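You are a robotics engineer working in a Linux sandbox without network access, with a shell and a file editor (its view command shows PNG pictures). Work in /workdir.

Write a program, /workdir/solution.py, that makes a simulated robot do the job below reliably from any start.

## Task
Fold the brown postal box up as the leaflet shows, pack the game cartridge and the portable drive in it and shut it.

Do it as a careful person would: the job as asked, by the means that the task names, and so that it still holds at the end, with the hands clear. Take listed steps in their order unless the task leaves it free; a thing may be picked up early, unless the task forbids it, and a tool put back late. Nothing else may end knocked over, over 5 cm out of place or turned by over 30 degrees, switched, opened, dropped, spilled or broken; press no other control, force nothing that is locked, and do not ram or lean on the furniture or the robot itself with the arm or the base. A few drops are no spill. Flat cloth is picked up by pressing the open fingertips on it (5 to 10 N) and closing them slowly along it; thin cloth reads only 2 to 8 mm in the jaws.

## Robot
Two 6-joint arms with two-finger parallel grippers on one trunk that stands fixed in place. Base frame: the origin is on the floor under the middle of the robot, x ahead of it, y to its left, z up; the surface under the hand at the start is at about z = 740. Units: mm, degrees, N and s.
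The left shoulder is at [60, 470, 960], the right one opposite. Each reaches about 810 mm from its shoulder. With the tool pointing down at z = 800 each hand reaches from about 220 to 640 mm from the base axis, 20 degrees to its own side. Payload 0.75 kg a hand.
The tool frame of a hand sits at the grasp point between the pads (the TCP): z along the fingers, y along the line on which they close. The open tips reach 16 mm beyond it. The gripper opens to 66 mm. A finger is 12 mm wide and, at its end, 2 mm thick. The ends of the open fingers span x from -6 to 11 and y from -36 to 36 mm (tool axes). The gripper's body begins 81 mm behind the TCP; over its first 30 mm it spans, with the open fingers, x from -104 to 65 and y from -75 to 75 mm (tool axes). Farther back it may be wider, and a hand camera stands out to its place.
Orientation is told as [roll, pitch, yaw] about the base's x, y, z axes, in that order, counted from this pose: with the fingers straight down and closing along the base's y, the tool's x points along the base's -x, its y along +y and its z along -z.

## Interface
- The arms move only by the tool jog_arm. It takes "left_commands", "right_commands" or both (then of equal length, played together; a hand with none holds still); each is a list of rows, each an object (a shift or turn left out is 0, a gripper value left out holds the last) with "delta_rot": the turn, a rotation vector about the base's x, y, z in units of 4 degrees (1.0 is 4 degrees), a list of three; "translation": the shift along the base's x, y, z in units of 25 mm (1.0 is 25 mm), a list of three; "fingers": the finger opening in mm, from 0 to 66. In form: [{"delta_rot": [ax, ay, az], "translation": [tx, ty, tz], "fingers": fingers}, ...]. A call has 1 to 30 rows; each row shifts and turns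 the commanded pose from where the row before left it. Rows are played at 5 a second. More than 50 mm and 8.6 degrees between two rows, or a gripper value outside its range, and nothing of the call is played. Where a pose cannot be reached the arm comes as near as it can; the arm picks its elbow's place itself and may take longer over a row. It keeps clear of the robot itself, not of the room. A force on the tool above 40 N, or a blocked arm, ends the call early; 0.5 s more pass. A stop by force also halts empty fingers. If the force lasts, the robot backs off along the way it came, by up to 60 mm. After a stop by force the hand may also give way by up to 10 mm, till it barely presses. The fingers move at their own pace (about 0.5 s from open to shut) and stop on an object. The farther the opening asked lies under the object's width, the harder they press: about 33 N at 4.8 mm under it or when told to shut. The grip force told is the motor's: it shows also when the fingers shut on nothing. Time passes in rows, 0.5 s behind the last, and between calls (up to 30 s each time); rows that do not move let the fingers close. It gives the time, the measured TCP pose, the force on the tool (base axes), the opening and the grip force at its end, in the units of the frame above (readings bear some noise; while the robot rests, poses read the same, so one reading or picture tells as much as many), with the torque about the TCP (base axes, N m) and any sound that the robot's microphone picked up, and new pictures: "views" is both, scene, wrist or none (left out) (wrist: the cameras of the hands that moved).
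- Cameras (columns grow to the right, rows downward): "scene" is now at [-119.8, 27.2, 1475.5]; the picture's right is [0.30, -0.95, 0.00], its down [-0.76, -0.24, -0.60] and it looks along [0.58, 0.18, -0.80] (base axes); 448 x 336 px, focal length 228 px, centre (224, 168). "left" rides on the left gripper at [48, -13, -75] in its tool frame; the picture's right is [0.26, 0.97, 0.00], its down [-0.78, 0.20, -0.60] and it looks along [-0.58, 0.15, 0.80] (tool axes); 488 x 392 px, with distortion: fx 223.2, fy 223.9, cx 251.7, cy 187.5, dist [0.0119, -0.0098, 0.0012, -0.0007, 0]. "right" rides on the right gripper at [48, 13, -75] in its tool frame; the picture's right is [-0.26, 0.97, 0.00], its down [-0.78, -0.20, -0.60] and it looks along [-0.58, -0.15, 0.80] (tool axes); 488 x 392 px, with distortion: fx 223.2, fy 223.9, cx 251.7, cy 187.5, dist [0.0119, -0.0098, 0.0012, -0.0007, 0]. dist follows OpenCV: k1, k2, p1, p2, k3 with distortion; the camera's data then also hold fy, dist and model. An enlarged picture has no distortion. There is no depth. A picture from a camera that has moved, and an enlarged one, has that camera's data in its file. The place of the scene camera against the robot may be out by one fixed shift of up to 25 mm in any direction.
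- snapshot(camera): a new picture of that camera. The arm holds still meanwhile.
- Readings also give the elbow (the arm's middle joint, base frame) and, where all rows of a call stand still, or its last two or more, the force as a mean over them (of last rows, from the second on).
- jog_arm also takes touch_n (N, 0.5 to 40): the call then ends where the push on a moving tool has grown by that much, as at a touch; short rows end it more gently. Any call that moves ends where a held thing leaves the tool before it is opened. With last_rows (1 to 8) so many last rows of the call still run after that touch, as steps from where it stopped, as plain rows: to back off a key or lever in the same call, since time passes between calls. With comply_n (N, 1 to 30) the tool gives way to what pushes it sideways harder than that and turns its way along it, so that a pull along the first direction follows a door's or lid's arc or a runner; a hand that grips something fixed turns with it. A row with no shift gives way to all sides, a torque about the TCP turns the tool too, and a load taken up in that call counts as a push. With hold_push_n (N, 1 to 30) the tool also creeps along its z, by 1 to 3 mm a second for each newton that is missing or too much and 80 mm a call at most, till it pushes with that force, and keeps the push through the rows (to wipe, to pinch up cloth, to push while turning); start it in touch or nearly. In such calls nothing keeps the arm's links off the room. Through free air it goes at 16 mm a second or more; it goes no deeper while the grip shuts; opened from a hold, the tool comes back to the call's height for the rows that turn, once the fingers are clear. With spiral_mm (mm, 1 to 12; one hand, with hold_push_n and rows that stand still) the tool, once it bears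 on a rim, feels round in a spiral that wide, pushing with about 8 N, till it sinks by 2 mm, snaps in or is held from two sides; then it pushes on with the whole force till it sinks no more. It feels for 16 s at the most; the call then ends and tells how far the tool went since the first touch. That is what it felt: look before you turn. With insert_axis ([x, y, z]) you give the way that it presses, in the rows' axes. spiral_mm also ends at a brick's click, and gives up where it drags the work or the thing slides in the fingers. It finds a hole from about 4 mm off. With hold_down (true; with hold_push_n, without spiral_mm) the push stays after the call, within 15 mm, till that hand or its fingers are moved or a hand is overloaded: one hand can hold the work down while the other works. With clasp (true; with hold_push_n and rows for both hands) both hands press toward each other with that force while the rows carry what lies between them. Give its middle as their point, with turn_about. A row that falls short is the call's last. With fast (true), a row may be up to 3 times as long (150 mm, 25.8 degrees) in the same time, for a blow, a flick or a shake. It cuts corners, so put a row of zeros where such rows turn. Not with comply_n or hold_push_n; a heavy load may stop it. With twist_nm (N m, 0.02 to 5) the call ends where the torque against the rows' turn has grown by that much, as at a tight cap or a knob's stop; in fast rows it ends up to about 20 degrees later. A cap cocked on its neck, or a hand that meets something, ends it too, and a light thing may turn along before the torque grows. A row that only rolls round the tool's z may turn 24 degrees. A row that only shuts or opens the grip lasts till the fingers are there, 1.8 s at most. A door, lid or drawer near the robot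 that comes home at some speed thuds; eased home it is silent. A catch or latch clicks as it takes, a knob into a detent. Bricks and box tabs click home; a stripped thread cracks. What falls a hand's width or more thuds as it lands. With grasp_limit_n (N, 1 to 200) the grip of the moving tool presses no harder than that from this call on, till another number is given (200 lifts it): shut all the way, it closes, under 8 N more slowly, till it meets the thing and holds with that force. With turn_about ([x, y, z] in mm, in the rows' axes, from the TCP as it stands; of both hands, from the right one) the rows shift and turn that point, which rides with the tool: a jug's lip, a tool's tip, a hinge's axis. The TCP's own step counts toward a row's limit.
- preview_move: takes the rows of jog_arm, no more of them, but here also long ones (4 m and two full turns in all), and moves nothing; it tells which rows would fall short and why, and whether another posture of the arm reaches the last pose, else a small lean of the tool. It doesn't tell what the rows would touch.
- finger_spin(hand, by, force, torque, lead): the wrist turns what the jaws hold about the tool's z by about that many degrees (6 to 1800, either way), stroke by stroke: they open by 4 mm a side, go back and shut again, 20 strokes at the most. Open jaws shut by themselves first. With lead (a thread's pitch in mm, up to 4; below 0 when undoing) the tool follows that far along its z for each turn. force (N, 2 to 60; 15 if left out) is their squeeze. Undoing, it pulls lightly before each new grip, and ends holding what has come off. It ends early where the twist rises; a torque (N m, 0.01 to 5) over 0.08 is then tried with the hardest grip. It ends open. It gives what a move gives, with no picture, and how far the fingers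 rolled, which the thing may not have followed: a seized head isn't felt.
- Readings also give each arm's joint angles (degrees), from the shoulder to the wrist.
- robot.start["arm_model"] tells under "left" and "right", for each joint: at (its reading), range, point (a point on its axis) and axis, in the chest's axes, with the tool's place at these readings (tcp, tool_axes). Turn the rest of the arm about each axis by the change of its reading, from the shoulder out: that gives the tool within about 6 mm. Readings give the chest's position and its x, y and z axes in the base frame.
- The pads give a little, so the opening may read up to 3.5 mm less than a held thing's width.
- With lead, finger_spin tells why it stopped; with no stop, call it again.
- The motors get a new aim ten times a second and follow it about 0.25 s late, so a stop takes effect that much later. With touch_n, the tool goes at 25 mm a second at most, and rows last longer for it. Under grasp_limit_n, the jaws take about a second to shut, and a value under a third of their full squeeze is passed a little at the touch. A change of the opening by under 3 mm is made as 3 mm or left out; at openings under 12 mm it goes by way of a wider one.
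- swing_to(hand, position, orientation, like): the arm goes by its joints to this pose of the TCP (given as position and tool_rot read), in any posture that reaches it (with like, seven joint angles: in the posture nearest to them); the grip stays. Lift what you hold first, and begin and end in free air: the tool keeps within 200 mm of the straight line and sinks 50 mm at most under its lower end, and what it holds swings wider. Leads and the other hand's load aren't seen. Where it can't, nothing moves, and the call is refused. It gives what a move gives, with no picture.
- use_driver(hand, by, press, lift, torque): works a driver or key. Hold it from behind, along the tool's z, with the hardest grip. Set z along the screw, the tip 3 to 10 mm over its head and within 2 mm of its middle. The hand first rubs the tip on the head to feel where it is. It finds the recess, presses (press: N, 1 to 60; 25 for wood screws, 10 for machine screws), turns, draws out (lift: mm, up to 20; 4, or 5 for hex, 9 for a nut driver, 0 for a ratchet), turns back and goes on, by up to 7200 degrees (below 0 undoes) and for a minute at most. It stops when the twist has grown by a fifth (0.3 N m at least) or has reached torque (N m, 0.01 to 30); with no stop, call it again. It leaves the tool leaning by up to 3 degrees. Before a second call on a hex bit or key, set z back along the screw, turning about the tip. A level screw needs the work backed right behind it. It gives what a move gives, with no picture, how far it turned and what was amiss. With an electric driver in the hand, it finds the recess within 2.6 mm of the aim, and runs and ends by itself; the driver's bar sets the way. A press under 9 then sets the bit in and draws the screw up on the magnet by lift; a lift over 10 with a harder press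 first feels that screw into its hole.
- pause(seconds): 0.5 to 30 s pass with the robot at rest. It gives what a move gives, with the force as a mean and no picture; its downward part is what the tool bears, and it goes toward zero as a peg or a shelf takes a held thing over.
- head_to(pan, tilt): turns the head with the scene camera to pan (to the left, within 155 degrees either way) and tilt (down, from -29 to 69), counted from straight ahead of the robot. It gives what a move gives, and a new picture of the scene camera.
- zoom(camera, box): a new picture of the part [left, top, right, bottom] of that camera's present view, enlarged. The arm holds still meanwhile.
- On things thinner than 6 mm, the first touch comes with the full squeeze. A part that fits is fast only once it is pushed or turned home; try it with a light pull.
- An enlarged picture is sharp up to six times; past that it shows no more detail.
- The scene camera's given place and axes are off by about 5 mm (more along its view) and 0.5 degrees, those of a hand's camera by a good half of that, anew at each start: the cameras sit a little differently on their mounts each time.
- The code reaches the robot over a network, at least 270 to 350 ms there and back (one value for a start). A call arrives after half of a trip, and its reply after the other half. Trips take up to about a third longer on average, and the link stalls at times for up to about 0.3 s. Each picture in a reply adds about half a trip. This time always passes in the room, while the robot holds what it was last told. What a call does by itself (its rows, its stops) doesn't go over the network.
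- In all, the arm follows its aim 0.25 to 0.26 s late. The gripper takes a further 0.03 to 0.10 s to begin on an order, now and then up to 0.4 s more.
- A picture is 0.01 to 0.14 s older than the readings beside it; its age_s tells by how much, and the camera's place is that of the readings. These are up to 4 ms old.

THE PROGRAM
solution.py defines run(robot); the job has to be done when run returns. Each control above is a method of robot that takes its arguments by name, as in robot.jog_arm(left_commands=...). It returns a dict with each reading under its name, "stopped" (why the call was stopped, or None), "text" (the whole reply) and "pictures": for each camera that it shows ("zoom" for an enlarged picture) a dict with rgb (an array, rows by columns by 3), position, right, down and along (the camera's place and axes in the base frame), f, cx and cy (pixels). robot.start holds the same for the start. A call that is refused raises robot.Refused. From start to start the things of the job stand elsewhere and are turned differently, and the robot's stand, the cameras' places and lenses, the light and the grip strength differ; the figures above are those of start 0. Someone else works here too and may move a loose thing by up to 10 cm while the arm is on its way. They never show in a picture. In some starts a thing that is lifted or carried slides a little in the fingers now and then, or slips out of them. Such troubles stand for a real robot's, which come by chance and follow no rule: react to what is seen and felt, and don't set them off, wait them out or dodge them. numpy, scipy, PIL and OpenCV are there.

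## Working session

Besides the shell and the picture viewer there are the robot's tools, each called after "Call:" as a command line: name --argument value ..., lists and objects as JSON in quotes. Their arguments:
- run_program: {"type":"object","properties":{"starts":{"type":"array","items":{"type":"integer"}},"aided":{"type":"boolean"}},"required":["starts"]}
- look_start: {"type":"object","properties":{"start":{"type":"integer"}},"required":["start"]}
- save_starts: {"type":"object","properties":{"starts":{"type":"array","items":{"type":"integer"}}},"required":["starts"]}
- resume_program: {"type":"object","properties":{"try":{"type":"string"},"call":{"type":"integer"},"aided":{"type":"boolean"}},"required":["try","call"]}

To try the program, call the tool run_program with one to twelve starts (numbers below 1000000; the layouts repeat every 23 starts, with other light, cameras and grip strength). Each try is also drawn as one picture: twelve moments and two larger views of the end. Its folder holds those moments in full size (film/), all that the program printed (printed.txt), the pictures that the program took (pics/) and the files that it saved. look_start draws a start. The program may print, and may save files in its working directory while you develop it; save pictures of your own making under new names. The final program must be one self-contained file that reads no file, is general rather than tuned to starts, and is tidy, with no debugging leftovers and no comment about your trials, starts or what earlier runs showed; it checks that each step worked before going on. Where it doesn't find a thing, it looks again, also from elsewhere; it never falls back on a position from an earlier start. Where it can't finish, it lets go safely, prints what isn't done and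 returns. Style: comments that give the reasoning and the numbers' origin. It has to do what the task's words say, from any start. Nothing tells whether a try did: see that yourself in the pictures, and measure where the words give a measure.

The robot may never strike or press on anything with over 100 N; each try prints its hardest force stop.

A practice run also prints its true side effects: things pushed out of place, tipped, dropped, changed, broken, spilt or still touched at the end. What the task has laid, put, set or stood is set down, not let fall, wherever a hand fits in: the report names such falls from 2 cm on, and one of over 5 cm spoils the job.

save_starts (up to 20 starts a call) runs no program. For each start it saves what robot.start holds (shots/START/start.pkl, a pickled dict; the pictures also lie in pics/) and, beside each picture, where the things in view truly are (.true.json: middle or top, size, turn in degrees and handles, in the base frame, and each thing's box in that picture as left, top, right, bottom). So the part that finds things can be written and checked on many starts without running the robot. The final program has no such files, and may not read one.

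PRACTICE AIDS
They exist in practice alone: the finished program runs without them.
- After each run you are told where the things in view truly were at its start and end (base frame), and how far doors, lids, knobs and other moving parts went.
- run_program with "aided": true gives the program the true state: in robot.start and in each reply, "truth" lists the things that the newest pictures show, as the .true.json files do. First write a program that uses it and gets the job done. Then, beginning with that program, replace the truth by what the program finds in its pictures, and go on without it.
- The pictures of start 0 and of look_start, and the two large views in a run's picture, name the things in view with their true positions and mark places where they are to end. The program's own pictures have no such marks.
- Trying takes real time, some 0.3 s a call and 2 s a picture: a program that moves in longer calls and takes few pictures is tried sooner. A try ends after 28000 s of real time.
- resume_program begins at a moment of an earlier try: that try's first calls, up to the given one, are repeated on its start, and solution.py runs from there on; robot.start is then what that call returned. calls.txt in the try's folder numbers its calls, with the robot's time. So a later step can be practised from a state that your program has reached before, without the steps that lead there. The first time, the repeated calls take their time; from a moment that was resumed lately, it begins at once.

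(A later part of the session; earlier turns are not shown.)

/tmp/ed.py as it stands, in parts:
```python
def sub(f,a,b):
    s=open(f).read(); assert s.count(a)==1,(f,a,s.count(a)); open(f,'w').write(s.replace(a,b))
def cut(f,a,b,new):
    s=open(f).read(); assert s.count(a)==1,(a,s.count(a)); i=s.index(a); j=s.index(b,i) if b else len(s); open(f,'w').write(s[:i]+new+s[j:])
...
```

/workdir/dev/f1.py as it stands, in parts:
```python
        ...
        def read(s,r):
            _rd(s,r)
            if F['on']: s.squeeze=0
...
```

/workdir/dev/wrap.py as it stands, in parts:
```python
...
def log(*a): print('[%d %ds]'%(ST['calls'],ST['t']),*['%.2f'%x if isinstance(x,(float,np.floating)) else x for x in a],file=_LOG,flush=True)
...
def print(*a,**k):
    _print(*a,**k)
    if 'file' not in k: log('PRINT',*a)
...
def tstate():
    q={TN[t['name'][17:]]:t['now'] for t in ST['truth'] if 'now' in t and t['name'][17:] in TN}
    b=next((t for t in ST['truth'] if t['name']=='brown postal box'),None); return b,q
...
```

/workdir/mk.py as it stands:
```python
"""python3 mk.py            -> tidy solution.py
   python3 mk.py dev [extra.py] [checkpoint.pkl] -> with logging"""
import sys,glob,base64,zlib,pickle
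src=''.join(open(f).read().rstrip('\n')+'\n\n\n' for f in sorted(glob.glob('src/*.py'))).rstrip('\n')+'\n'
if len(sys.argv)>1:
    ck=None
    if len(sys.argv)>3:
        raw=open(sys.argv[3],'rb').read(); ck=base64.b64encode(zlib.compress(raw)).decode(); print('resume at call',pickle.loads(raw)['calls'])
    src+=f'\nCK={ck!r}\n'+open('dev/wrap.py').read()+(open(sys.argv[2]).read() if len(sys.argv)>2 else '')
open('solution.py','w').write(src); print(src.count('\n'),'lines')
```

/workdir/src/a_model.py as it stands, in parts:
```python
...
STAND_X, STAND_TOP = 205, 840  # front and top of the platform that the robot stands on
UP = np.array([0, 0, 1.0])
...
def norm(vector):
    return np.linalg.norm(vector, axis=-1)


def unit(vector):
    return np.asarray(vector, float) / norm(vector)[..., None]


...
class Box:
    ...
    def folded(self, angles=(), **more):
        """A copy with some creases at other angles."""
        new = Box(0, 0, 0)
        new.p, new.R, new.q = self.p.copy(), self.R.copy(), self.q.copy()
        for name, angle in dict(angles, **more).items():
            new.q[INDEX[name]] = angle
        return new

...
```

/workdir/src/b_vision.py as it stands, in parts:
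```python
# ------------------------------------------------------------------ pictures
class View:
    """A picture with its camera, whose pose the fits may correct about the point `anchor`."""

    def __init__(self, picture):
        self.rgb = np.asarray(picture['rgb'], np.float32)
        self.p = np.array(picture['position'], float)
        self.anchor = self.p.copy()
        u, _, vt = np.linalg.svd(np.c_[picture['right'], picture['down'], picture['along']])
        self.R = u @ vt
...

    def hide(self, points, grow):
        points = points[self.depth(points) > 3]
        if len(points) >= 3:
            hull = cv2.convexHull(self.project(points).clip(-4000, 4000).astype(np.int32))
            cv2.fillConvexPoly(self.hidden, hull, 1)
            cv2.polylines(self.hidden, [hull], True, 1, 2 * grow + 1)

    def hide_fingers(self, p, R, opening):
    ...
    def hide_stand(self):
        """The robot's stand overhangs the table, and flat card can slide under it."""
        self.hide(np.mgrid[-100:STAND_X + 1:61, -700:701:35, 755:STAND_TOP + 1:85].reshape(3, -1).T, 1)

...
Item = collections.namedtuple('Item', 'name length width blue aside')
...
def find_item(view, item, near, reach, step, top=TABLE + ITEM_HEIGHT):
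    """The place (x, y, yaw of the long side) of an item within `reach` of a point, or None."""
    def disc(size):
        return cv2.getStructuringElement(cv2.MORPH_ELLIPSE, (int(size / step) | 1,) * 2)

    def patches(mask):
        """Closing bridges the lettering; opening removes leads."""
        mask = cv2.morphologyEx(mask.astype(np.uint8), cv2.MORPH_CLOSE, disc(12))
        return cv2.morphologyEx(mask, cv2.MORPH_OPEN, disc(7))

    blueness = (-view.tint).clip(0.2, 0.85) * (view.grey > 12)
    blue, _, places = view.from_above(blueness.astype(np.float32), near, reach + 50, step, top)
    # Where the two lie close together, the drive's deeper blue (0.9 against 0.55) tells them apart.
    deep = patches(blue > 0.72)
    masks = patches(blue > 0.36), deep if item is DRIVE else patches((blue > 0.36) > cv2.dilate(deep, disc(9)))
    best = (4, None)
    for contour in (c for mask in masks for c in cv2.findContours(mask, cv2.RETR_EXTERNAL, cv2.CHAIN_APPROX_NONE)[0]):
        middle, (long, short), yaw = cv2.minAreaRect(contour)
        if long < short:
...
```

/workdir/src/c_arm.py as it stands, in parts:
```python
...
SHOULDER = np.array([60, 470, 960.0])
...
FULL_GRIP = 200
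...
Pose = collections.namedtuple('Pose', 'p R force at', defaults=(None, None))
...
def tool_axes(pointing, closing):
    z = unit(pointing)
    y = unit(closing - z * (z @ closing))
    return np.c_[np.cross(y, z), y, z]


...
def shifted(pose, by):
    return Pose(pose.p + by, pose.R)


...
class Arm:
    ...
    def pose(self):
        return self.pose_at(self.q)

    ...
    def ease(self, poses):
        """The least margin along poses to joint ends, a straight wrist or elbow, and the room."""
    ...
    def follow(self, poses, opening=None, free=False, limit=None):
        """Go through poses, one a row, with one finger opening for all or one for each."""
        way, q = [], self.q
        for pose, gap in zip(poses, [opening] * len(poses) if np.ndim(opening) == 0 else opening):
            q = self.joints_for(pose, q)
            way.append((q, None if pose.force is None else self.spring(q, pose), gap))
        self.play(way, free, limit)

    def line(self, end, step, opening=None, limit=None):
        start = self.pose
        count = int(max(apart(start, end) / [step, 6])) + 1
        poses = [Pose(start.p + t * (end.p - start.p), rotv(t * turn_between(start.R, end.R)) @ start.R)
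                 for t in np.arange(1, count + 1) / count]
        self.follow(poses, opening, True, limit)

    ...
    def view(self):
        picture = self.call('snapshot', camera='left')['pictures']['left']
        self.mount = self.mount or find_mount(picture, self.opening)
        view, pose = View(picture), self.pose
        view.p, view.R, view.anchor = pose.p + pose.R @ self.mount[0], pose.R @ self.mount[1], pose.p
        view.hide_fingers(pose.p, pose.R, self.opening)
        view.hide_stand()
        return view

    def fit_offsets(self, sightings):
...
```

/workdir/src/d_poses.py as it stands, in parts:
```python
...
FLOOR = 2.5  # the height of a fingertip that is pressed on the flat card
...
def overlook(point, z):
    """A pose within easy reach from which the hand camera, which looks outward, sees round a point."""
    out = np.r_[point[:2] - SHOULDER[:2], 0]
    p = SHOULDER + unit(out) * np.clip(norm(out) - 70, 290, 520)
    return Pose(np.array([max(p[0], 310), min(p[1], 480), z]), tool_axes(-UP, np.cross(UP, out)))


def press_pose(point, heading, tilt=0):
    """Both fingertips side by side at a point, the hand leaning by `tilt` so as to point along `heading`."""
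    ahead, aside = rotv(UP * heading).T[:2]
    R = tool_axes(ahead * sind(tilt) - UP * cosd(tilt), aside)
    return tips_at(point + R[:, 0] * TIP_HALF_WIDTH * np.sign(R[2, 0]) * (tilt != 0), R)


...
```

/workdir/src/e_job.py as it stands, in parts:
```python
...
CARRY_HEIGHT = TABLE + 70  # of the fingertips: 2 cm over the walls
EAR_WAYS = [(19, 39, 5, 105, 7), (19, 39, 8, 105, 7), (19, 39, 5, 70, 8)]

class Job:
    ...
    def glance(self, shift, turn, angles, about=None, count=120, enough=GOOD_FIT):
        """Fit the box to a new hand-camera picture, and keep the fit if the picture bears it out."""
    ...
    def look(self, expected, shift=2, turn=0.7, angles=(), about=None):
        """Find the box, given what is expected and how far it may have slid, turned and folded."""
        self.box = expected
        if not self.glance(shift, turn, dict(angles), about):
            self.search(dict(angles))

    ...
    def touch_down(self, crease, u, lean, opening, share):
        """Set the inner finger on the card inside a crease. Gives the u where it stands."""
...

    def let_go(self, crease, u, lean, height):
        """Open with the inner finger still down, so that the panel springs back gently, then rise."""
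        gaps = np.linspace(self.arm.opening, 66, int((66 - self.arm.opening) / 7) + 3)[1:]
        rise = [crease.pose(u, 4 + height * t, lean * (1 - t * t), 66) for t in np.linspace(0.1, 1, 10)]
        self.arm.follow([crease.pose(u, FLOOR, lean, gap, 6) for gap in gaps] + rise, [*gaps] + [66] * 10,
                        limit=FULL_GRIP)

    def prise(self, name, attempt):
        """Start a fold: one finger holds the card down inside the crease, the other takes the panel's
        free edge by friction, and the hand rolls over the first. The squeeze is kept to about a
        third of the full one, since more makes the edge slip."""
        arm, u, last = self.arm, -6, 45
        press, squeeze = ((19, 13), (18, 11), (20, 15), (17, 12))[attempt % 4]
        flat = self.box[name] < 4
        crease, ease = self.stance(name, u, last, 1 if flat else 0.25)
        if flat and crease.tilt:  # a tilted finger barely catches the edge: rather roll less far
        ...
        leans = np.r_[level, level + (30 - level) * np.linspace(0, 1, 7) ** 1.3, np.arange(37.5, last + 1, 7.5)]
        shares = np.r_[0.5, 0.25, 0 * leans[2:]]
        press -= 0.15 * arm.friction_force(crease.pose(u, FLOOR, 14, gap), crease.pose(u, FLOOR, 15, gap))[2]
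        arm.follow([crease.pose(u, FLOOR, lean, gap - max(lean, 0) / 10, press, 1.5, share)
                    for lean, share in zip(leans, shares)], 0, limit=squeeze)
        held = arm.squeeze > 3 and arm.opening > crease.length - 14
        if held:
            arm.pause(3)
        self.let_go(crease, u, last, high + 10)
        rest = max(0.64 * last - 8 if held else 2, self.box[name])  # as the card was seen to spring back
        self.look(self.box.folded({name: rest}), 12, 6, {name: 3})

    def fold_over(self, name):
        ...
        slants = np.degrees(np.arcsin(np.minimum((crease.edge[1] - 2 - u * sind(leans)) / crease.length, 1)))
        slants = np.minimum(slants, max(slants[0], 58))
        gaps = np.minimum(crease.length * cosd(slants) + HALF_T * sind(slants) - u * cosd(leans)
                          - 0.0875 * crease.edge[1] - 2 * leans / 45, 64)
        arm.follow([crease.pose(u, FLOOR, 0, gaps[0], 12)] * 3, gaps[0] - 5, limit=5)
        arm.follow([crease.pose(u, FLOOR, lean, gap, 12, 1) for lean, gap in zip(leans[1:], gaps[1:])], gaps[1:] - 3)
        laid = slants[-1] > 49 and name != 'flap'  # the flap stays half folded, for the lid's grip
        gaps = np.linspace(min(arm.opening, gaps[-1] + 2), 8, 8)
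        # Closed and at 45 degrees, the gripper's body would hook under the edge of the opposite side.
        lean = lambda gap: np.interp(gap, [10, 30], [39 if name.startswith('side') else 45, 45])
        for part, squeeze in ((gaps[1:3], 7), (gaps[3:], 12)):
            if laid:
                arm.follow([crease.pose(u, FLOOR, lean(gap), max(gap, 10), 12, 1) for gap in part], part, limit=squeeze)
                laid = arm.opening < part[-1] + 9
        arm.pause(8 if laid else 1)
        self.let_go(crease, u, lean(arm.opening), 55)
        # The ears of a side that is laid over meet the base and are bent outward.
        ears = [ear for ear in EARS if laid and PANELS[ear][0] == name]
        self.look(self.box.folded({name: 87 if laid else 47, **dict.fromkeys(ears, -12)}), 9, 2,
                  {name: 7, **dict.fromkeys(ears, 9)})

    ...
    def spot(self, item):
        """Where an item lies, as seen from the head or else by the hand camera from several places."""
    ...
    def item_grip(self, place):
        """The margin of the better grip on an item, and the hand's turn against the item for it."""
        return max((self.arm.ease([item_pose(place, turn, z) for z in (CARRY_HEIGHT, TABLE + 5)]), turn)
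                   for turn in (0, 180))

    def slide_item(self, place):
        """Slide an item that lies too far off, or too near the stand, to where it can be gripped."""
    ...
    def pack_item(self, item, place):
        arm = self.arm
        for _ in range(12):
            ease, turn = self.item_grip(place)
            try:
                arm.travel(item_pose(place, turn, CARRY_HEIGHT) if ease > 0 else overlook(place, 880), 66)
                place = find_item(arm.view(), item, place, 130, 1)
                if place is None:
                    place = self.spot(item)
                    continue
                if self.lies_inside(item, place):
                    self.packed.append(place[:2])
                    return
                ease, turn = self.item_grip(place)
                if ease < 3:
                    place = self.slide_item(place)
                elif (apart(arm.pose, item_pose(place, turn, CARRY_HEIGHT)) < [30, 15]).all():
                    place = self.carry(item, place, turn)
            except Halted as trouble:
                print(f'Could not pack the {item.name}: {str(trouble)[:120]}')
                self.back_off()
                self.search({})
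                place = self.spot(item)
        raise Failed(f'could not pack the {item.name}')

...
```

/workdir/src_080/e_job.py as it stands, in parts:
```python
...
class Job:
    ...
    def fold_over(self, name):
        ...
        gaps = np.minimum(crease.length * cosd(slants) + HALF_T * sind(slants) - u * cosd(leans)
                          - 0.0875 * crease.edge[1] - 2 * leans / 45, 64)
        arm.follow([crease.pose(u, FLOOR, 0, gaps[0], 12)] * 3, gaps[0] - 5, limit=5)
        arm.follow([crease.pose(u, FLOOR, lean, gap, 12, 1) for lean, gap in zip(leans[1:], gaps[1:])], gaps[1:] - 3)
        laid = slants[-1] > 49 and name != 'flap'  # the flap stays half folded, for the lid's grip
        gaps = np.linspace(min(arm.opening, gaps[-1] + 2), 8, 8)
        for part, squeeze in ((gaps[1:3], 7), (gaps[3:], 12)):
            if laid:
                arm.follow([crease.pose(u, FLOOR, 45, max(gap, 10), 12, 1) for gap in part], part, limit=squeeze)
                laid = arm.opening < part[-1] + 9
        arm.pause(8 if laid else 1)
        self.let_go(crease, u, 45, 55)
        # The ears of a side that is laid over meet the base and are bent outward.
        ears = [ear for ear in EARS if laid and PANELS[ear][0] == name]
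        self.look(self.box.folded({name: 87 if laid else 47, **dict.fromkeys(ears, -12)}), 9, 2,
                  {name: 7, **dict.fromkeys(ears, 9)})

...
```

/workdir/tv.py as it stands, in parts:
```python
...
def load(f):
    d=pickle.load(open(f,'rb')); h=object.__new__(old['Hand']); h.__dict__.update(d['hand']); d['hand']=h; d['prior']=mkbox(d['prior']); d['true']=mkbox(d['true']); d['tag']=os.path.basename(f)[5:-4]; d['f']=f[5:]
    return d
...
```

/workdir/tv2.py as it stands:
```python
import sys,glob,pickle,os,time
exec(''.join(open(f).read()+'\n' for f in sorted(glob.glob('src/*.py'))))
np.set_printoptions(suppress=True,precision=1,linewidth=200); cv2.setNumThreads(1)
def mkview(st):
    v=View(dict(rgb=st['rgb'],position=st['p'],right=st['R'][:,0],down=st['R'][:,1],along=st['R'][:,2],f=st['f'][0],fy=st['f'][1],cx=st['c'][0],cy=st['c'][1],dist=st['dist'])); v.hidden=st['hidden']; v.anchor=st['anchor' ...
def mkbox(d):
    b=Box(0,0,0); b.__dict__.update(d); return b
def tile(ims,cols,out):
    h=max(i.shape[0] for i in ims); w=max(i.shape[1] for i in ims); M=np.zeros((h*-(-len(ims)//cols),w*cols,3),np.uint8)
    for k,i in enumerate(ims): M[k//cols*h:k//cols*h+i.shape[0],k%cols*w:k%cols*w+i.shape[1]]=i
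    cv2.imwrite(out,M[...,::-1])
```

```bash
cd /workdir; cp -r src src_081; cat /tmp/ed.py; python3 - <<'EOF'
exec(open('/tmp/ed.py').read())
cut(E,"    def let_go(self","    def prise(self",'''    def let_go(self, crease, u, lean, gap, height):
        """Open with the inner finger still down, so that the panel springs back gently, then rise.
        The fingers act sooner than the arm, so the arm eases its push first and keeps a row ahead:
        otherwise the opening drives the leaning fingertip into the card."""
        gaps = np.linspace(gap, 66, int((66 - gap) / 7) + 3)
        self.arm.follow([crease.pose(u, FLOOR, lean, gap, 3) for gap in (*gaps, 66)], [None, None, *gaps[1:]], limit=10)
        self.arm.follow([crease.pose(u, 4 + height * t, lean * (1 - t * t), 66) for t in np.linspace(0.1, 1, 10)],
                        66, limit=FULL_GRIP)

    def check_fold(self, crease, u, expected, shift, turn, angles):
        """Look at a fold. If the box is not there, it may cling to the inner fingertip, which an
        upright touch on the table undoes."""
        self.box = expected
        if not self.glance(shift, turn, angles):
            above = self.arm.pose
            self.touch_down(crease, u, 0, 66, 0)
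            self.arm.line(above, 10)
            self.look(expected, shift + 5, turn + 2, angles)

''')
sub(E,"""        self.let_go(crease, u, last, high + 10)
""","""        self.let_go(crease, u, last, arm.opening if held else gap - last / 10, high + 10)
""")
sub(E,"self.look(self.box.folded({name: rest}), 12, 6, {name: 3})","self.check_fold(crease, u, self.box.folded({name: rest}), 12, 6, {name: 3})")
sub(E,"""        # Closed and at 45 degrees, the gripper's body would hook under the edge of the opposite side.
        lean = lambda gap: np.interp(gap, [10, 30], [39 if name.startswith('side') else 45, 45])
""","")
sub(E,"crease.pose(u, FLOOR, lean(gap), max(gap, 10), 12, 1)","crease.pose(u, FLOOR, 45, max(gap, 10), 12, 1)")
sub(E,"self.let_go(crease, u, lean(arm.opening), 55)","self.let_go(crease, u, 45, max(arm.opening, 10), 55)")
sub(E,"""        self.look(self.box.folded({name: 87 if laid else 47, **dict.fromkeys(ears, -12)}), 9, 2,
                  {name: 7, **dict.fromkeys(ears, 9)})""","""        self.check_fold(crease, u, self.box.folded({name: 87 if laid else 47, **dict.fromkeys(ears, -12)}), 9, 2,
                        {name: 7, **dict.fromkeys(ears, 9)})""")
sub(E,"EAR_WAYS = [(19, 39, 5, 105, 7), (19, 39, 8, 105, 7), (19, 39, 5, 70, 8)]","EAR_WAYS = [(19, 39, 5, 105, 7), (19, 39, 5, 70, 8)]")
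# items next to the stand
sub(B,"def hide(self, points, grow):","def hide(self, points, grow, mark=HAND_MARK):")
sub(B,"cv2.fillConvexPoly(self.hidden, hull, 1)","cv2.fillConvexPoly(self.hidden, hull, mark)")
sub(B,"cv2.polylines(self.hidden, [hull], True, 1, 2 * grow + 1)","cv2.polylines(self.hidden, [hull], True, mark, 2 * grow + 1)")
sub(B,"755:STAND_TOP + 1:85].reshape(3, -1).T, 1)","755:STAND_TOP + 1:85].reshape(3, -1).T, 1, STAND_MARK)")
sub(B,"class View:","HAND_MARK, STAND_MARK = 1, 2  # what hides a pixel\n\n\nclass View:")
sub(B,"    blueness = (-view.tint)","    view.hidden[view.hidden == STAND_MARK] = 0  # that mask is generous, and the stand is not blue\n    blueness = (-view.tint)")
sub(C,"""        view.hide_fingers(pose.p, pose.R, self.opening)
        view.hide_stand()
""","""        view.hide_stand()
        view.hide_fingers(pose.p, pose.R, self.opening)
""")
cut(D,"    p = SHOULDER + unit(out) * np.clip","def press_pose",'''    wanted = SHOULDER + unit(out) * np.clip(norm(out) - 70, 290, 520)
    p = np.array([max(wanted[0], 310), min(wanted[1], 480), z])  # clear of the stand and the wall
    return Pose(p, tool_axes(-UP, np.cross(UP, unit(out) * 70 + wanted - p)))


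''')
sub(E,"""                place = find_item(arm.view(), item, place, 130, 1)
                if place is None:
                    place = self.spot(item)
                    continue
""","""                was, place = place, find_item(arm.view(), item, place, 130, 1)
                if place is None:
                    place = self.spot(item)
                    if ease < 3 and norm(place[:2] - was[:2]) < 20:  # the head's view is fine enough to slide it
                        place = self.slide_item(place)
                    continue
""")
EOF
sed -n 1,45p src/b_vision.py; grep -n "hidden" src/*.py
cat > /tmp/t1.py <<'EOF'
exec(open('tv2.py').read())
for f in sorted(glob.glob('runs/081_start8/i3*_g.pkl'))+['runs/081_start11/i393_g.pkl']:
    d=pickle.load(open(f,'rb')); v=mkview(d['view']); 
    if v.rgb.shape[0]==336: v.hidden=v.hidden*2
    a=d['args']; print(f,find_item(v,Item(*a[0]),*a[1:]),d['true'])
class R: pass
r=R(); r.start=pickle.load(open('shots/8/start.pkl','rb')); J=Job(r)
for place in ([253,44,-129],[246,50,-129],[282,25,-53],[275,36,-45],[240,0,0],[240,120,90],[655,115,-71],[608,94,127]):
    place=np.array(place,float); J.arm.travel=lambda *a:None
    out={}
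    def slide(way,f): out['way']=way
    J.slide=slide; end=J.slide_item(place); w=out['way']
    print(place,'grip',J.item_grip(place),'overlook',round(J.arm.ease([overlook(place,880)]),1),'slide ease',round(J.arm.ease([shifted(w[0],UP*40),w[0],w[-1]]),1),len(w),w[0].R[:,2],w[0].R[:,0],end,J.item_grip(end))
print([round(J.arm.ease([overlook(np.array([x,y]),z)])) for x in (270,330,420,520) for y in (150,300,400,480) for z in (930,985)])
EOF
OMP_NUM_THREADS=1 python3 /tmp/t1.py
```

```text
def sub(f,a,b):
    s=open(f).read(); assert s.count(a)==1,(f,a,s.count(a)); open(f,'w').write(s.replace(a,b))
def cut(f,a,b,new):
    s=open(f).read(); assert s.count(a)==1,(a,s.count(a)); i=s.index(a); j=s.index(b,i) if b else len(s); open(f,'w').write(s[:i]+new+s[j:])
A,B,C,D,E=['src/'+n+'.py' for n in('a_model','b_vision','c_arm','d_poses','e_job')]
# ------------------------------------------------------------------ pictures
HAND_MARK, STAND_MARK = 1, 2  # what hides a pixel


class View:
    """A picture with its camera, whose pose the fits may correct about the point `anchor`."""

    def __init__(self, picture):
        self.rgb = np.asarray(picture['rgb'], np.float32)
        self.p = np.array(picture['position'], float)
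        self.anchor = self.p.copy()
        u, _, vt = np.linalg.svd(np.c_[picture['right'], picture['down'], picture['along']])
        self.R = u @ vt
        self.f = np.array([picture['f'], picture.get('fy', picture['f'])])
        self.c = np.array([picture['cx'], picture['cy']])
        self.dist = np.array(picture.get('dist', np.zeros(5)), float)
        self.size = np.array(self.rgb.shape[1::-1])
        self.hidden = np.zeros(self.rgb.shape[:2], np.uint8)
        # Table and walls are grey, which gives the camera's colour cast. With that taken out, red
        # minus blue is nothing on them, about 0.4 of the brightness on card and negative on blue.
        self.grey = self.rgb.mean(-1)
        red, blue = self.rgb[..., 0], self.rgb[..., 2]
        ratio = (red + 1) / (blue + 1)
        plain = (self.grey > 55) & (ratio > 0.75) & (ratio < 1.25)
        self.brown = red - blue * (np.median(ratio[plain]) if plain.sum() > 500 else 1)
        self.tint = cv2.blur(self.brown, (3, 3)) / (cv2.blur(self.grey, (3, 3)) + 8)

    def project(self, points):
        d = (np.asarray(points, float) - self.p) @ self.R
        z = np.maximum(d[..., 2], 1e-3)
        x, y = (d[..., 0] / z).clip(-50, 50), (d[..., 1] / z).clip(-50, 50)
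        k1, k2, p1, p2, _ = self.dist
        r2 = np.minimum(x * x + y * y, 2.5)
        gain = 1 + k1 * r2 + k2 * r2 * r2
        return self.c + self.f * np.stack([x * gain + 2 * p1 * x * y + p2 * (r2 + 2 * x * x),
                                           y * gain + 2 * p2 * x * y + p1 * (r2 + 2 * y * y)], -1)

    def depth(self, points):
        return (points - self.p) @ self.R[:, 2]

    def sample(self, image, uv, mode=cv2.INTER_LINEAR):
        grid = (np.asarray(uv) - 0.5).astype(np.float32).reshape(len(uv), -1, 2)
        return cv2.remap(image, grid, None, mode, borderMode=cv2.BORDER_REPLICATE).reshape(uv.shape[:-1])

    def shows(self, uv):
src/b_vision.py:18:        self.hidden = np.zeros(self.rgb.shape[:2], np.uint8)
src/b_vision.py:47:        return inside & (self.sample(self.hidden, uv.clip(0, self.size), cv2.INTER_NEAREST) == 0)
src/b_vision.py:53:            cv2.fillConvexPoly(self.hidden, hull, mark)
src/b_vision.py:54:            cv2.polylines(self.hidden, [hull], True, mark, 2 * grow + 1)
src/b_vision.py:92:    return ((view.tint - 0.17) / 0.08).clip(-1, 1) * ((view.grey - 25) / 20).clip(0, 1) * (view.hidden == 0)
src/b_vision.py:351:    view.hidden[view.hidden == STAND_MARK] = 0  # that mask is generous, and the stand is not blue
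runs/081_start8/i334_g.pkl [250.5  40.4  51.3] (253.0, 44.0, 748.0, -129.0, 0)
runs/081_start8/i338_g.pkl None (253.0, 44.0, 748.0, -129.0, 0)
runs/081_start8/i342_g.pkl None (253.0, 44.0, 748.0, -129.0, 0)
runs/081_start8/i346_g.pkl None (253.0, 44.0, 748.0, -129.0, 0)
runs/081_start8/i350_g.pkl None (253.0, 44.0, 748.0, -129.0, 0)
runs/081_start8/i354_g.pkl None (253.0, 44.0, 748.0, -129.0, 0)
runs/081_start8/i358_g.pkl None (253.0, 44.0, 748.0, -129.0, 0)
runs/081_start11/i393_g.pkl None (282.0, 25.0, 748.0, -53.0, 0)
[ 253.   44. -129.] grip (np.float64(-13.0), 180) overlook 47.2 slide ease 16.7 10 [-0.2  0.1 -1. ] [ 0.8 -0.5 -0.3] [ 317.9   75.2 -129. ] (np.float64(15.687317155049215), 180)
[ 246.   50. -129.] grip (np.float64(-13.0), 180) overlook 48.0 slide ease 16.2 11 [-0.2  0.1 -1. ] [ 0.8 -0.5 -0.3] [ 319.8   80.8 -129. ] (np.float64(17.668206570000876), 180)
[282.  25. -53.] grip (np.float64(-13.0), 180) overlook 44.3 slide ease 15.2 7 [ 0.  0. -1.] [-1.  0.  0.] [319.7  54.7 -53. ] (np.float64(17.6291977831483), 0)
[275.  36. -45.] grip (np.float64(-13.0), 180) overlook 45.9 slide ease 17.9 7 [-0.2  0.1 -1. ] [ 0.8 -0.5 -0.3] [315.4  62.  -45. ] (np.float64(13.63295087761253), 0)
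[240.   0.   0.] grip (np.float64(-13.0), 180) overlook 41.0 slide ease 18.4 8 [-0.2  0.1 -1. ] [ 0.8 -0.5 -0.3] [285.2  33.1   0. ] (np.float64(18.35867976791957), 0)
[240. 120.  90.] grip (np.float64(-13.0), 180) overlook 43.0 slide ease 15.2 8 [-0.2  0.1 -1. ] [ 0.8 -0.5 -0.3] [295.9 116.3  90. ] (np.float64(15.875968839970199), 0)
[655. 115. -71.] grip (-99, 180) overlook 32.3 slide ease 2.0 21 [ 0.3 -0.5 -0.8] [ 0.4 -0.7  0.6] [495. 112. -71.] (np.float64(13.437470906564954), 180)
[608.  94. 127.] grip (-99, 180) overlook 32.3 slide ease 8.7 17 [ 0.6 -0.  -0.8] [ 0.8 -0.   0.6] [480.3 103.4 127. ] (np.float64(13.383401845049633), 180)
[51, 50, 49, 52, 48, 52, 48, 50, 51, 50, 48, 52, 48, 52, 48, 52, 54, 47, 49, 51, 48, 52, 48, 52, 41, 39, 54, 46, 53, 48, 53, 49]
```

```bash
cd /workdir; grep -n "def let_go" -A22 src/e_job.py; grep -n "EAR_WAYS" src/e_job.py; grep -n "def overlook" -A7 src/d_poses.py
cat > dev/f1.py <<'EOF'
VIEWS={}
LAY=[(408,292),(311,251),(459,327),(317,311),(434,273),(363,370),(483,377),(360,288),(362,318),(366,327),(335,294),(363,320),(417,341),(458,323),(392,243),(349,244),(317,251),(460,299),(433,377),(385,303),(403,299),(425,278),(329,251)]
def setup(robot):
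    b,q=tstate(); L=int(np.argmin([norm(np.array(c)-b['centre'][:2]) for c in LAY])) if b else 0
    if L in (3,9,10,13,22,1): EAR_WAYS.insert(0,(19,39,3,105,7))
    log('LAYOUT',L,'EAR',EAR_WAYS)
    _fe=Job.fold_ear
    def fold_ear(s,name,attempt): log('EARTRY',name,attempt,EAR_WAYS[attempt%len(EAR_WAYS)]); _fe(s,name,attempt)
    Job.fold_ear=fold_ear
EOF
(OMP_NUM_THREADS=1 timeout 100 python3 mock.py 8 11 > /tmp/mock1.txt 2>&1 &) ; OMP_NUM_THREADS=1 timeout 100 python3 mock.py 19 13; sleep 1; cat /tmp/mock1.txt
```

```text
247:    def let_go(self, crease, u, lean, gap, height):
248-        """Open with the inner finger still down, so that the panel springs back gently, then rise.
249-        The fingers act sooner than the arm, so the arm eases its push first and keeps a row ahead:
250-        otherwise the opening drives the leaning fingertip into the card."""
251-        gaps = np.linspace(gap, 66, int((66 - gap) / 7) + 3)
252-        self.arm.follow([crease.pose(u, FLOOR, lean, gap, 3) for gap in (*gaps, 66)], [None, None, *gaps[1:]], limit=10)
253-        self.arm.follow([crease.pose(u, 4 + height * t, lean * (1 - t * t), 66) for t in np.linspace(0.1, 1, 10)],
254-                        66, limit=FULL_GRIP)
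255-
256-    def check_fold(self, crease, u, expected, shift, turn, angles):
257-        """Look at a fold. If the box is not there, it may cling to the inner fingertip, which an
258-        upright touch on the table undoes."""
259-        self.box = expected
260-        if not self.glance(shift, turn, angles):
261-            above = self.arm.pose
262-            self.touch_down(crease, u, 0, 66, 0)
263-            self.arm.line(above, 10)
264-            self.look(expected, shift + 5, turn + 2, angles)
265-
266-    def prise(self, name, attempt):
267-        """Start a fold: one finger holds the card down inside the crease, the other takes the panel's
268-        free edge by friction, and the hand rolls over the first. The squeeze is kept to about a
269-        third of the full one, since more makes the edge slip."""
11:EAR_WAYS = [(19, 39, 5, 105, 7), (19, 39, 5, 70, 8)]
381:        deep, radius, pitch, begin, press = EAR_WAYS[attempt % len(EAR_WAYS)]
45:def overlook(point, z):
46-    """A pose within easy reach from which the hand camera, which looks outward, sees round a point."""
47-    out = np.r_[point[:2] - SHOULDER[:2], 0]
48-    wanted = SHOULDER + unit(out) * np.clip(norm(out) - 70, 290, 520)
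49-    p = np.array([max(wanted[0], 310), min(wanted[1], 480), z])  # clear of the stand and the wall
50-    return Pose(p, tool_axes(-UP, np.cross(UP, unit(out) * 70 + wanted - p)))
51-
52-
19 calls 380 sim 788 cpu 3
13 calls 396 sim 815 cpu 2
```

```bash
cd /workdir; cat /tmp/mock1.txt; python3 mk.py dev dev/f1.py; python3 -c "import ast;ast.parse(open('solution.py').read())"
```

```text
8 calls 391 sim 810 cpu 4
11 calls 399 sim 819 cpu 3
1954 lines
```

Call:
run_program --starts '[31,34,42,33,36,35,24,26,28,32,45,48]' --aided true

```text
start 31: the program ran to its end; ended at 1000 s after 459 calls; force stops 0; side effects: none; picture: runs/084_start31/film.png
truly, at the start (base frame, mm): brown postal box middle [362.0, 318.0, 741.0], turned -62.0 degrees; game cartridge middle [253.0, 44.0, 748.0], turned -129.0 degrees; brown postal box inside top [363.0, 319.0, 743.0], turned -62.0 degrees; portable drive middle [388.0, 60.0, 748.0], turned -163.0 degrees; brown postal box left back ear middle [386.0, 457.0, 741.0], turned to 0.0 degrees (shut 90.0, open 0.0); brown postal box left side middle [309.0, 416.0, 741.0], turned to 0.0 degrees (shut 90.0, open 0.0); video lead middle [310.0, -130.0, 743.0]; brown postal box left lid wing middle [468.0, 488.0, 741.0], turned to 0.0 degrees (shut 90.0, open 0.0); brown postal box right front ear middle [335.0, 178.0, 741.0], turned to -0.0 degrees (shut 90.0, open 0.0); video plug middle [430.0, -102.0, 745.0], turned -90.0 degrees; brown postal box left front ear middle [230.0, 373.0, 741.0], turned to -0.0 degrees (shut 90.0, open 0.0); brown postal box back wall middle [439.0, 360.0, 741.0], turned to -0.0 degrees (shut 90.0, open 0.0); video plug middle [430.0, -158.0, 745.0], turned -90.0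 degrees; brown postal box lid middle [512.0, 399.0, 741.0], turned to -0.0 degrees (shut 90.0, open 0.0); brown postal box inner wall middle [236.0, 251.0, 741.0], turned to -0.0 degrees (shut 90.0, open 0.0); brown postal box right side middle [414.0, 221.0, 741.0], turned to 0.0 degrees (shut 90.0, open 0.0)
truly, at the end (base frame, mm): brown postal box middle [427.0, 260.0, 741.0], turned -3.0 degrees; game cartridge middle [460.0, 261.0, 751.0], turned -91.0 degrees; brown postal box inside top [427.0, 261.0, 743.0], turned -3.0 degrees; portable drive middle [394.0, 262.0, 751.0], turned -92.0 degrees; network lead middle [312.0, -263.0, 743.0]; network plug middle [434.0, -291.0, 746.0], turned -90.0 degrees; network plug middle [434.0, -235.0, 746.0], turned -90.0 degrees; brown postal box left back ear middle [371.0, 323.0, 765.0], turned to 89.4 degrees (shut 90.0, open 0.0); brown postal box back wall middle [430.0, 325.0, 766.0], turned to 87.4 degrees (shut 90.0, open 0.0); brown postal box lid middle [427.0, 267.0, 789.0], turned to 93.3 degrees (shut 90.0, open 0.0); video plug middle [430.0, -158.0, 745.0], turned -90.0 degrees; brown postal box right back ear middle [490.0, 318.0, 766.0], turned to 89.4 degrees (shut 90.0, open 0.0); brown postal box left lid wing middle [346.0, 268.0, 771.0], turned to 91.3 degrees (shut 90.0, open 0.0); video lead middle [310.0, -130.0, 743.0]; brown postal box left side middle [341.0, 264.0, 766.0], turned to 90.0 degrees (shut 90.0, open 0.0); video plug middle [430.0, -102.0, 745.0], turned -90.0 degrees
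truly, parts that move: brown postal box left back ear turns from 90 (shut) to 0 (open) degrees: 0 at the start, -65.3 to 155.2 on the way, 89.4 at the end; brown postal box left side turns from 90 (shut) to 0 (open) degrees: 0 at the start, 0 to 156.7 on the way, 90 at the end; brown postal box left lid wing turns from 90 (shut) to 0 (open) degrees: 0 at the start, 0 to 153.8 on the way, 91.3 at the end; brown postal box right front ear turns from 90 (shut) to 0 (open) degrees: -0 at the start, -22.8 to 152.6 on the way, 89.6 at the end; brown postal box left front ear turns from 90 (shut) to 0 (open) degrees: -0 at the start, -65.3 to 148.2 on the way, 89.6 at the end; brown postal box back wall turns from 90 (shut) to 0 (open) degrees: -0 at the start, -0.8 to 90.5 on the way, 87.4 at the end; brown postal box lid turns from 90 (shut) to 0 (open) degrees: -0 at the start, -0.3 to 93.3 on the way, 93.3 at the end; brown postal box inner wall turns from 90 (shut) to 0 (open) degrees: -0 at the start, -0 to 108.9 on the way, 92.3 at the end
Done: find the box
Done: fold up the sides
Done: turn in the ears
Done: raise the front wall
Done: roll it over and lock its tabs
Done: fold the wings and the flap
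Done: raise the back wall
Done: pack the cartridge and the drive
Done: shut the lid

start 34: the program ran to its end; ended at 1219 s after 547 calls; force stops 0; side effects: none; picture: runs/084_start34/film.png
truly, at the start (base frame, mm): brown postal box middle [363.0, 320.0, 741.0], turned -76.0 degrees; game cartridge middle [282.0, 25.0, 748.0], turned -53.0 degrees; brown postal box inside top [364.0, 320.0, 743.0], turned -76.0 degrees; portable drive middle [486.0, 33.0, 748.0], turned 46.0 degrees; left lock ring middle [439.0, -820.0, 774.0], turned -90.0 degrees; brown postal box back wall middle [448.0, 341.0, 741.0], turned to -0.0 degrees (shut 90.0, open 0.0); new stick module middle [440.0, -820.0, 775.0], turned -89.0 degrees; brown postal box left side middle [337.0, 427.0, 741.0], turned to 0.0 degrees (shut 90.0, open 0.0); brown postal box left back ear middle [422.0, 448.0, 741.0], turned to 0.0 degrees (shut 90.0, open 0.0); gamepad faceplate middle [445.0, -840.0, 776.0], turned -90.0 degrees; brown postal box front wall middle [277.0, 299.0, 741.0], turned to -0.0 degrees (shut 90.0, open 0.0); brown postal box left front ear middle [249.0, 406.0, 741.0], turned to -0.0 degrees (shut 90.0, open 0.0); brown postal box lid middle [529.0, 360.0, 741.0], turned to -0.0 degrees (shut 90.0, open 0.0); modular gamepad shell middle [429.0, -840.0, 761.0], turned -90.0 degrees; brown postal box left lid wing middle [508.0, 458.0, 741.0], turned to 0.0 degrees (shut 90.0, open 0.0); brown postal box wall top middle [250.0, 293.0, 741.0], turned to -0.0 degrees (shut 90.0, open 0.0)
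truly, at the end (base frame, mm): brown postal box middle [407.0, 262.0, 741.0], turned -5.0 degrees; game cartridge middle [375.0, 264.0, 751.0], turned -95.0 degrees; brown postal box inside top [407.0, 264.0, 743.0], turned -5.0 degrees; portable drive middle [441.0, 259.0, 751.0], turned 85.0 degrees; network lead middle [312.0, -263.0, 743.0]; network plug middle [435.0, -291.0, 746.0], turned -90.0 degrees; network plug middle [435.0, -235.0, 746.0], turned -90.0 degrees; brown postal box left back ear middle [353.0, 328.0, 766.0], turned to 89.6 degrees (shut 90.0, open 0.0); brown postal box back wall middle [413.0, 327.0, 766.0], turned to 87.5 degrees (shut 90.0, open 0.0); brown postal box lid middle [408.0, 269.0, 787.0], turned to 94.6 degrees (shut 90.0, open 0.0); video plug middle [431.0, -158.0, 745.0], turned -90.0 degrees; brown postal box right back ear middle [472.0, 317.0, 765.0], turned to 89.5 degrees (shut 90.0, open 0.0); video lead middle [310.0, -130.0, 743.0]; brown postal box left lid wing middle [326.0, 274.0, 769.0], turned to 91.2 degrees (shut 90.0, open 0.0); brown postal box left side middle [321.0, 270.0, 766.0], turned to 89.8 degrees (shut 90.0, open 0.0); video plug middle [431.0, -102.0, 745.0], turned -90.0 degrees
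truly, parts that move: brown postal box back wall turns from 90 (shut) to 0 (open) degrees: -0 at the start, -1.2 to 90.5 on the way, 87.5 at the end; brown postal box left side turns from 90 (shut) to 0 (open) degrees: 0 at the start, 0 to 154.6 on the way, 89.8 at the end; brown postal box left back ear turns from 90 (shut) to 0 (open) degrees: 0 at the start, -58.4 to 156.2 on the way, 89.6 at the end; brown postal box front wall turns from 90 (shut) to 0 (open) degrees: -0 at the start, -0 to 90.6 on the way, 89.4 at the end; brown postal box left front ear turns from 90 (shut) to 0 (open) degrees: -0 at the start, -58.5 to 149 on the way, 89.6 at the end; brown postal box lid turns from 90 (shut) to 0 (open) degrees: -0 at the start, -0.5 to 94.6 on the way, 94.6 at the end; brown postal box left lid wing turns from 90 (shut) to 0 (open) degrees: 0 at the start, 0 to 153.8 on the way, 91.2 at the end; brown postal box wall top turns from 90 (shut) to 0 (open) degrees: -0 at the start, -0 to 98.4 on the way, 88.4 at the end
Done: find the box
Done: fold up the sides
Done: turn in the ears
Done: raise the front wall
Done: roll it over and lock its tabs
Done: fold the wings and the flap
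Done: raise the back wall
Done: pack the cartridge and the drive
Done: shut the lid

start 42: the program ran to its end; ended at 968 s after 451 calls; force stops 0; side effects: none; picture: runs/084_start42/film.png
truly, at the start (base frame, mm): brown postal box middle [385.0, 303.0, 741.0], turned -111.0 degrees; game cartridge middle [275.0, 36.0, 748.0], turned -45.0 degrees; brown postal box inside top [386.0, 302.0, 743.0], turned -111.0 degrees; portable drive middle [410.0, 66.0, 748.0], turned -61.0 degrees; video lead middle [310.0, -130.0, 743.0]; brown postal box front wall middle [303.0, 335.0, 741.0], turned to -0.0 degrees (shut 90.0, open 0.0); brown postal box left side middle [425.0, 406.0, 741.0], turned to 0.0 degrees (shut 90.0, open 0.0); brown postal box wall top middle [277.0, 345.0, 741.0], turned to -0.0 degrees (shut 90.0, open 0.0); brown postal box left front ear middle [341.0, 439.0, 741.0], turned to -0.0 degrees (shut 90.0, open 0.0); video plug middle [430.0, -102.0, 745.0], turned -90.0 degrees; brown postal box inner wall middle [252.0, 355.0, 741.0], turned to -0.0 degrees (shut 90.0, open 0.0); brown postal box back wall middle [467.0, 271.0, 741.0], turned to -0.0 degrees (shut 90.0, open 0.0); brown postal box right side middle [344.0, 200.0, 741.0], turned to 0.0 degrees (shut 90.0, open 0.0); brown postal box left back ear middle [507.0, 374.0, 741.0], turned to 0.0 degrees (shut 90.0, open 0.0); brown postal box right back ear middle [426.0, 168.0, 741.0], turned to 0.0 degrees (shut 90.0, open 0.0); brown postal box right front ear middle [261.0, 233.0, 741.0], turned to -0.0 degrees (shut 90.0, open 0.0)
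truly, at the end (base frame, mm): brown postal box middle [408.0, 256.0, 741.0], turned -6.0 degrees; game cartridge middle [441.0, 252.0, 751.0], turned -96.0 degrees; brown postal box inside top [409.0, 257.0, 743.0], turned -6.0 degrees; portable drive middle [376.0, 257.0, 751.0], turned -96.0 degrees; network lead middle [312.0, -263.0, 743.0]; network plug middle [434.0, -291.0, 746.0], turned -90.0 degrees; network plug middle [434.0, -235.0, 746.0], turned -90.0 degrees; brown postal box left back ear middle [355.0, 322.0, 766.0], turned to 89.6 degrees (shut 90.0, open 0.0); brown postal box back wall middle [415.0, 320.0, 766.0], turned to 87.4 degrees (shut 90.0, open 0.0); brown postal box lid middle [409.0, 263.0, 789.0], turned to 93.0 degrees (shut 90.0, open 0.0); brown postal box right back ear middle [474.0, 310.0, 766.0], turned to 89.4 degrees (shut 90.0, open 0.0); video plug middle [430.0, -158.0, 745.0], turned -90.0 degrees; brown postal box left lid wing middle [327.0, 268.0, 771.0], turned to 89.0 degrees (shut 90.0, open 0.0); video lead middle [310.0, -130.0, 743.0]; brown postal box left side middle [322.0, 264.0, 766.0], turned to 89.8 degrees (shut 90.0, open 0.0); brown postal box right lid wing middle [490.0, 252.0, 771.0], turned to 90.6 degrees (shut 90.0, open 0.0)
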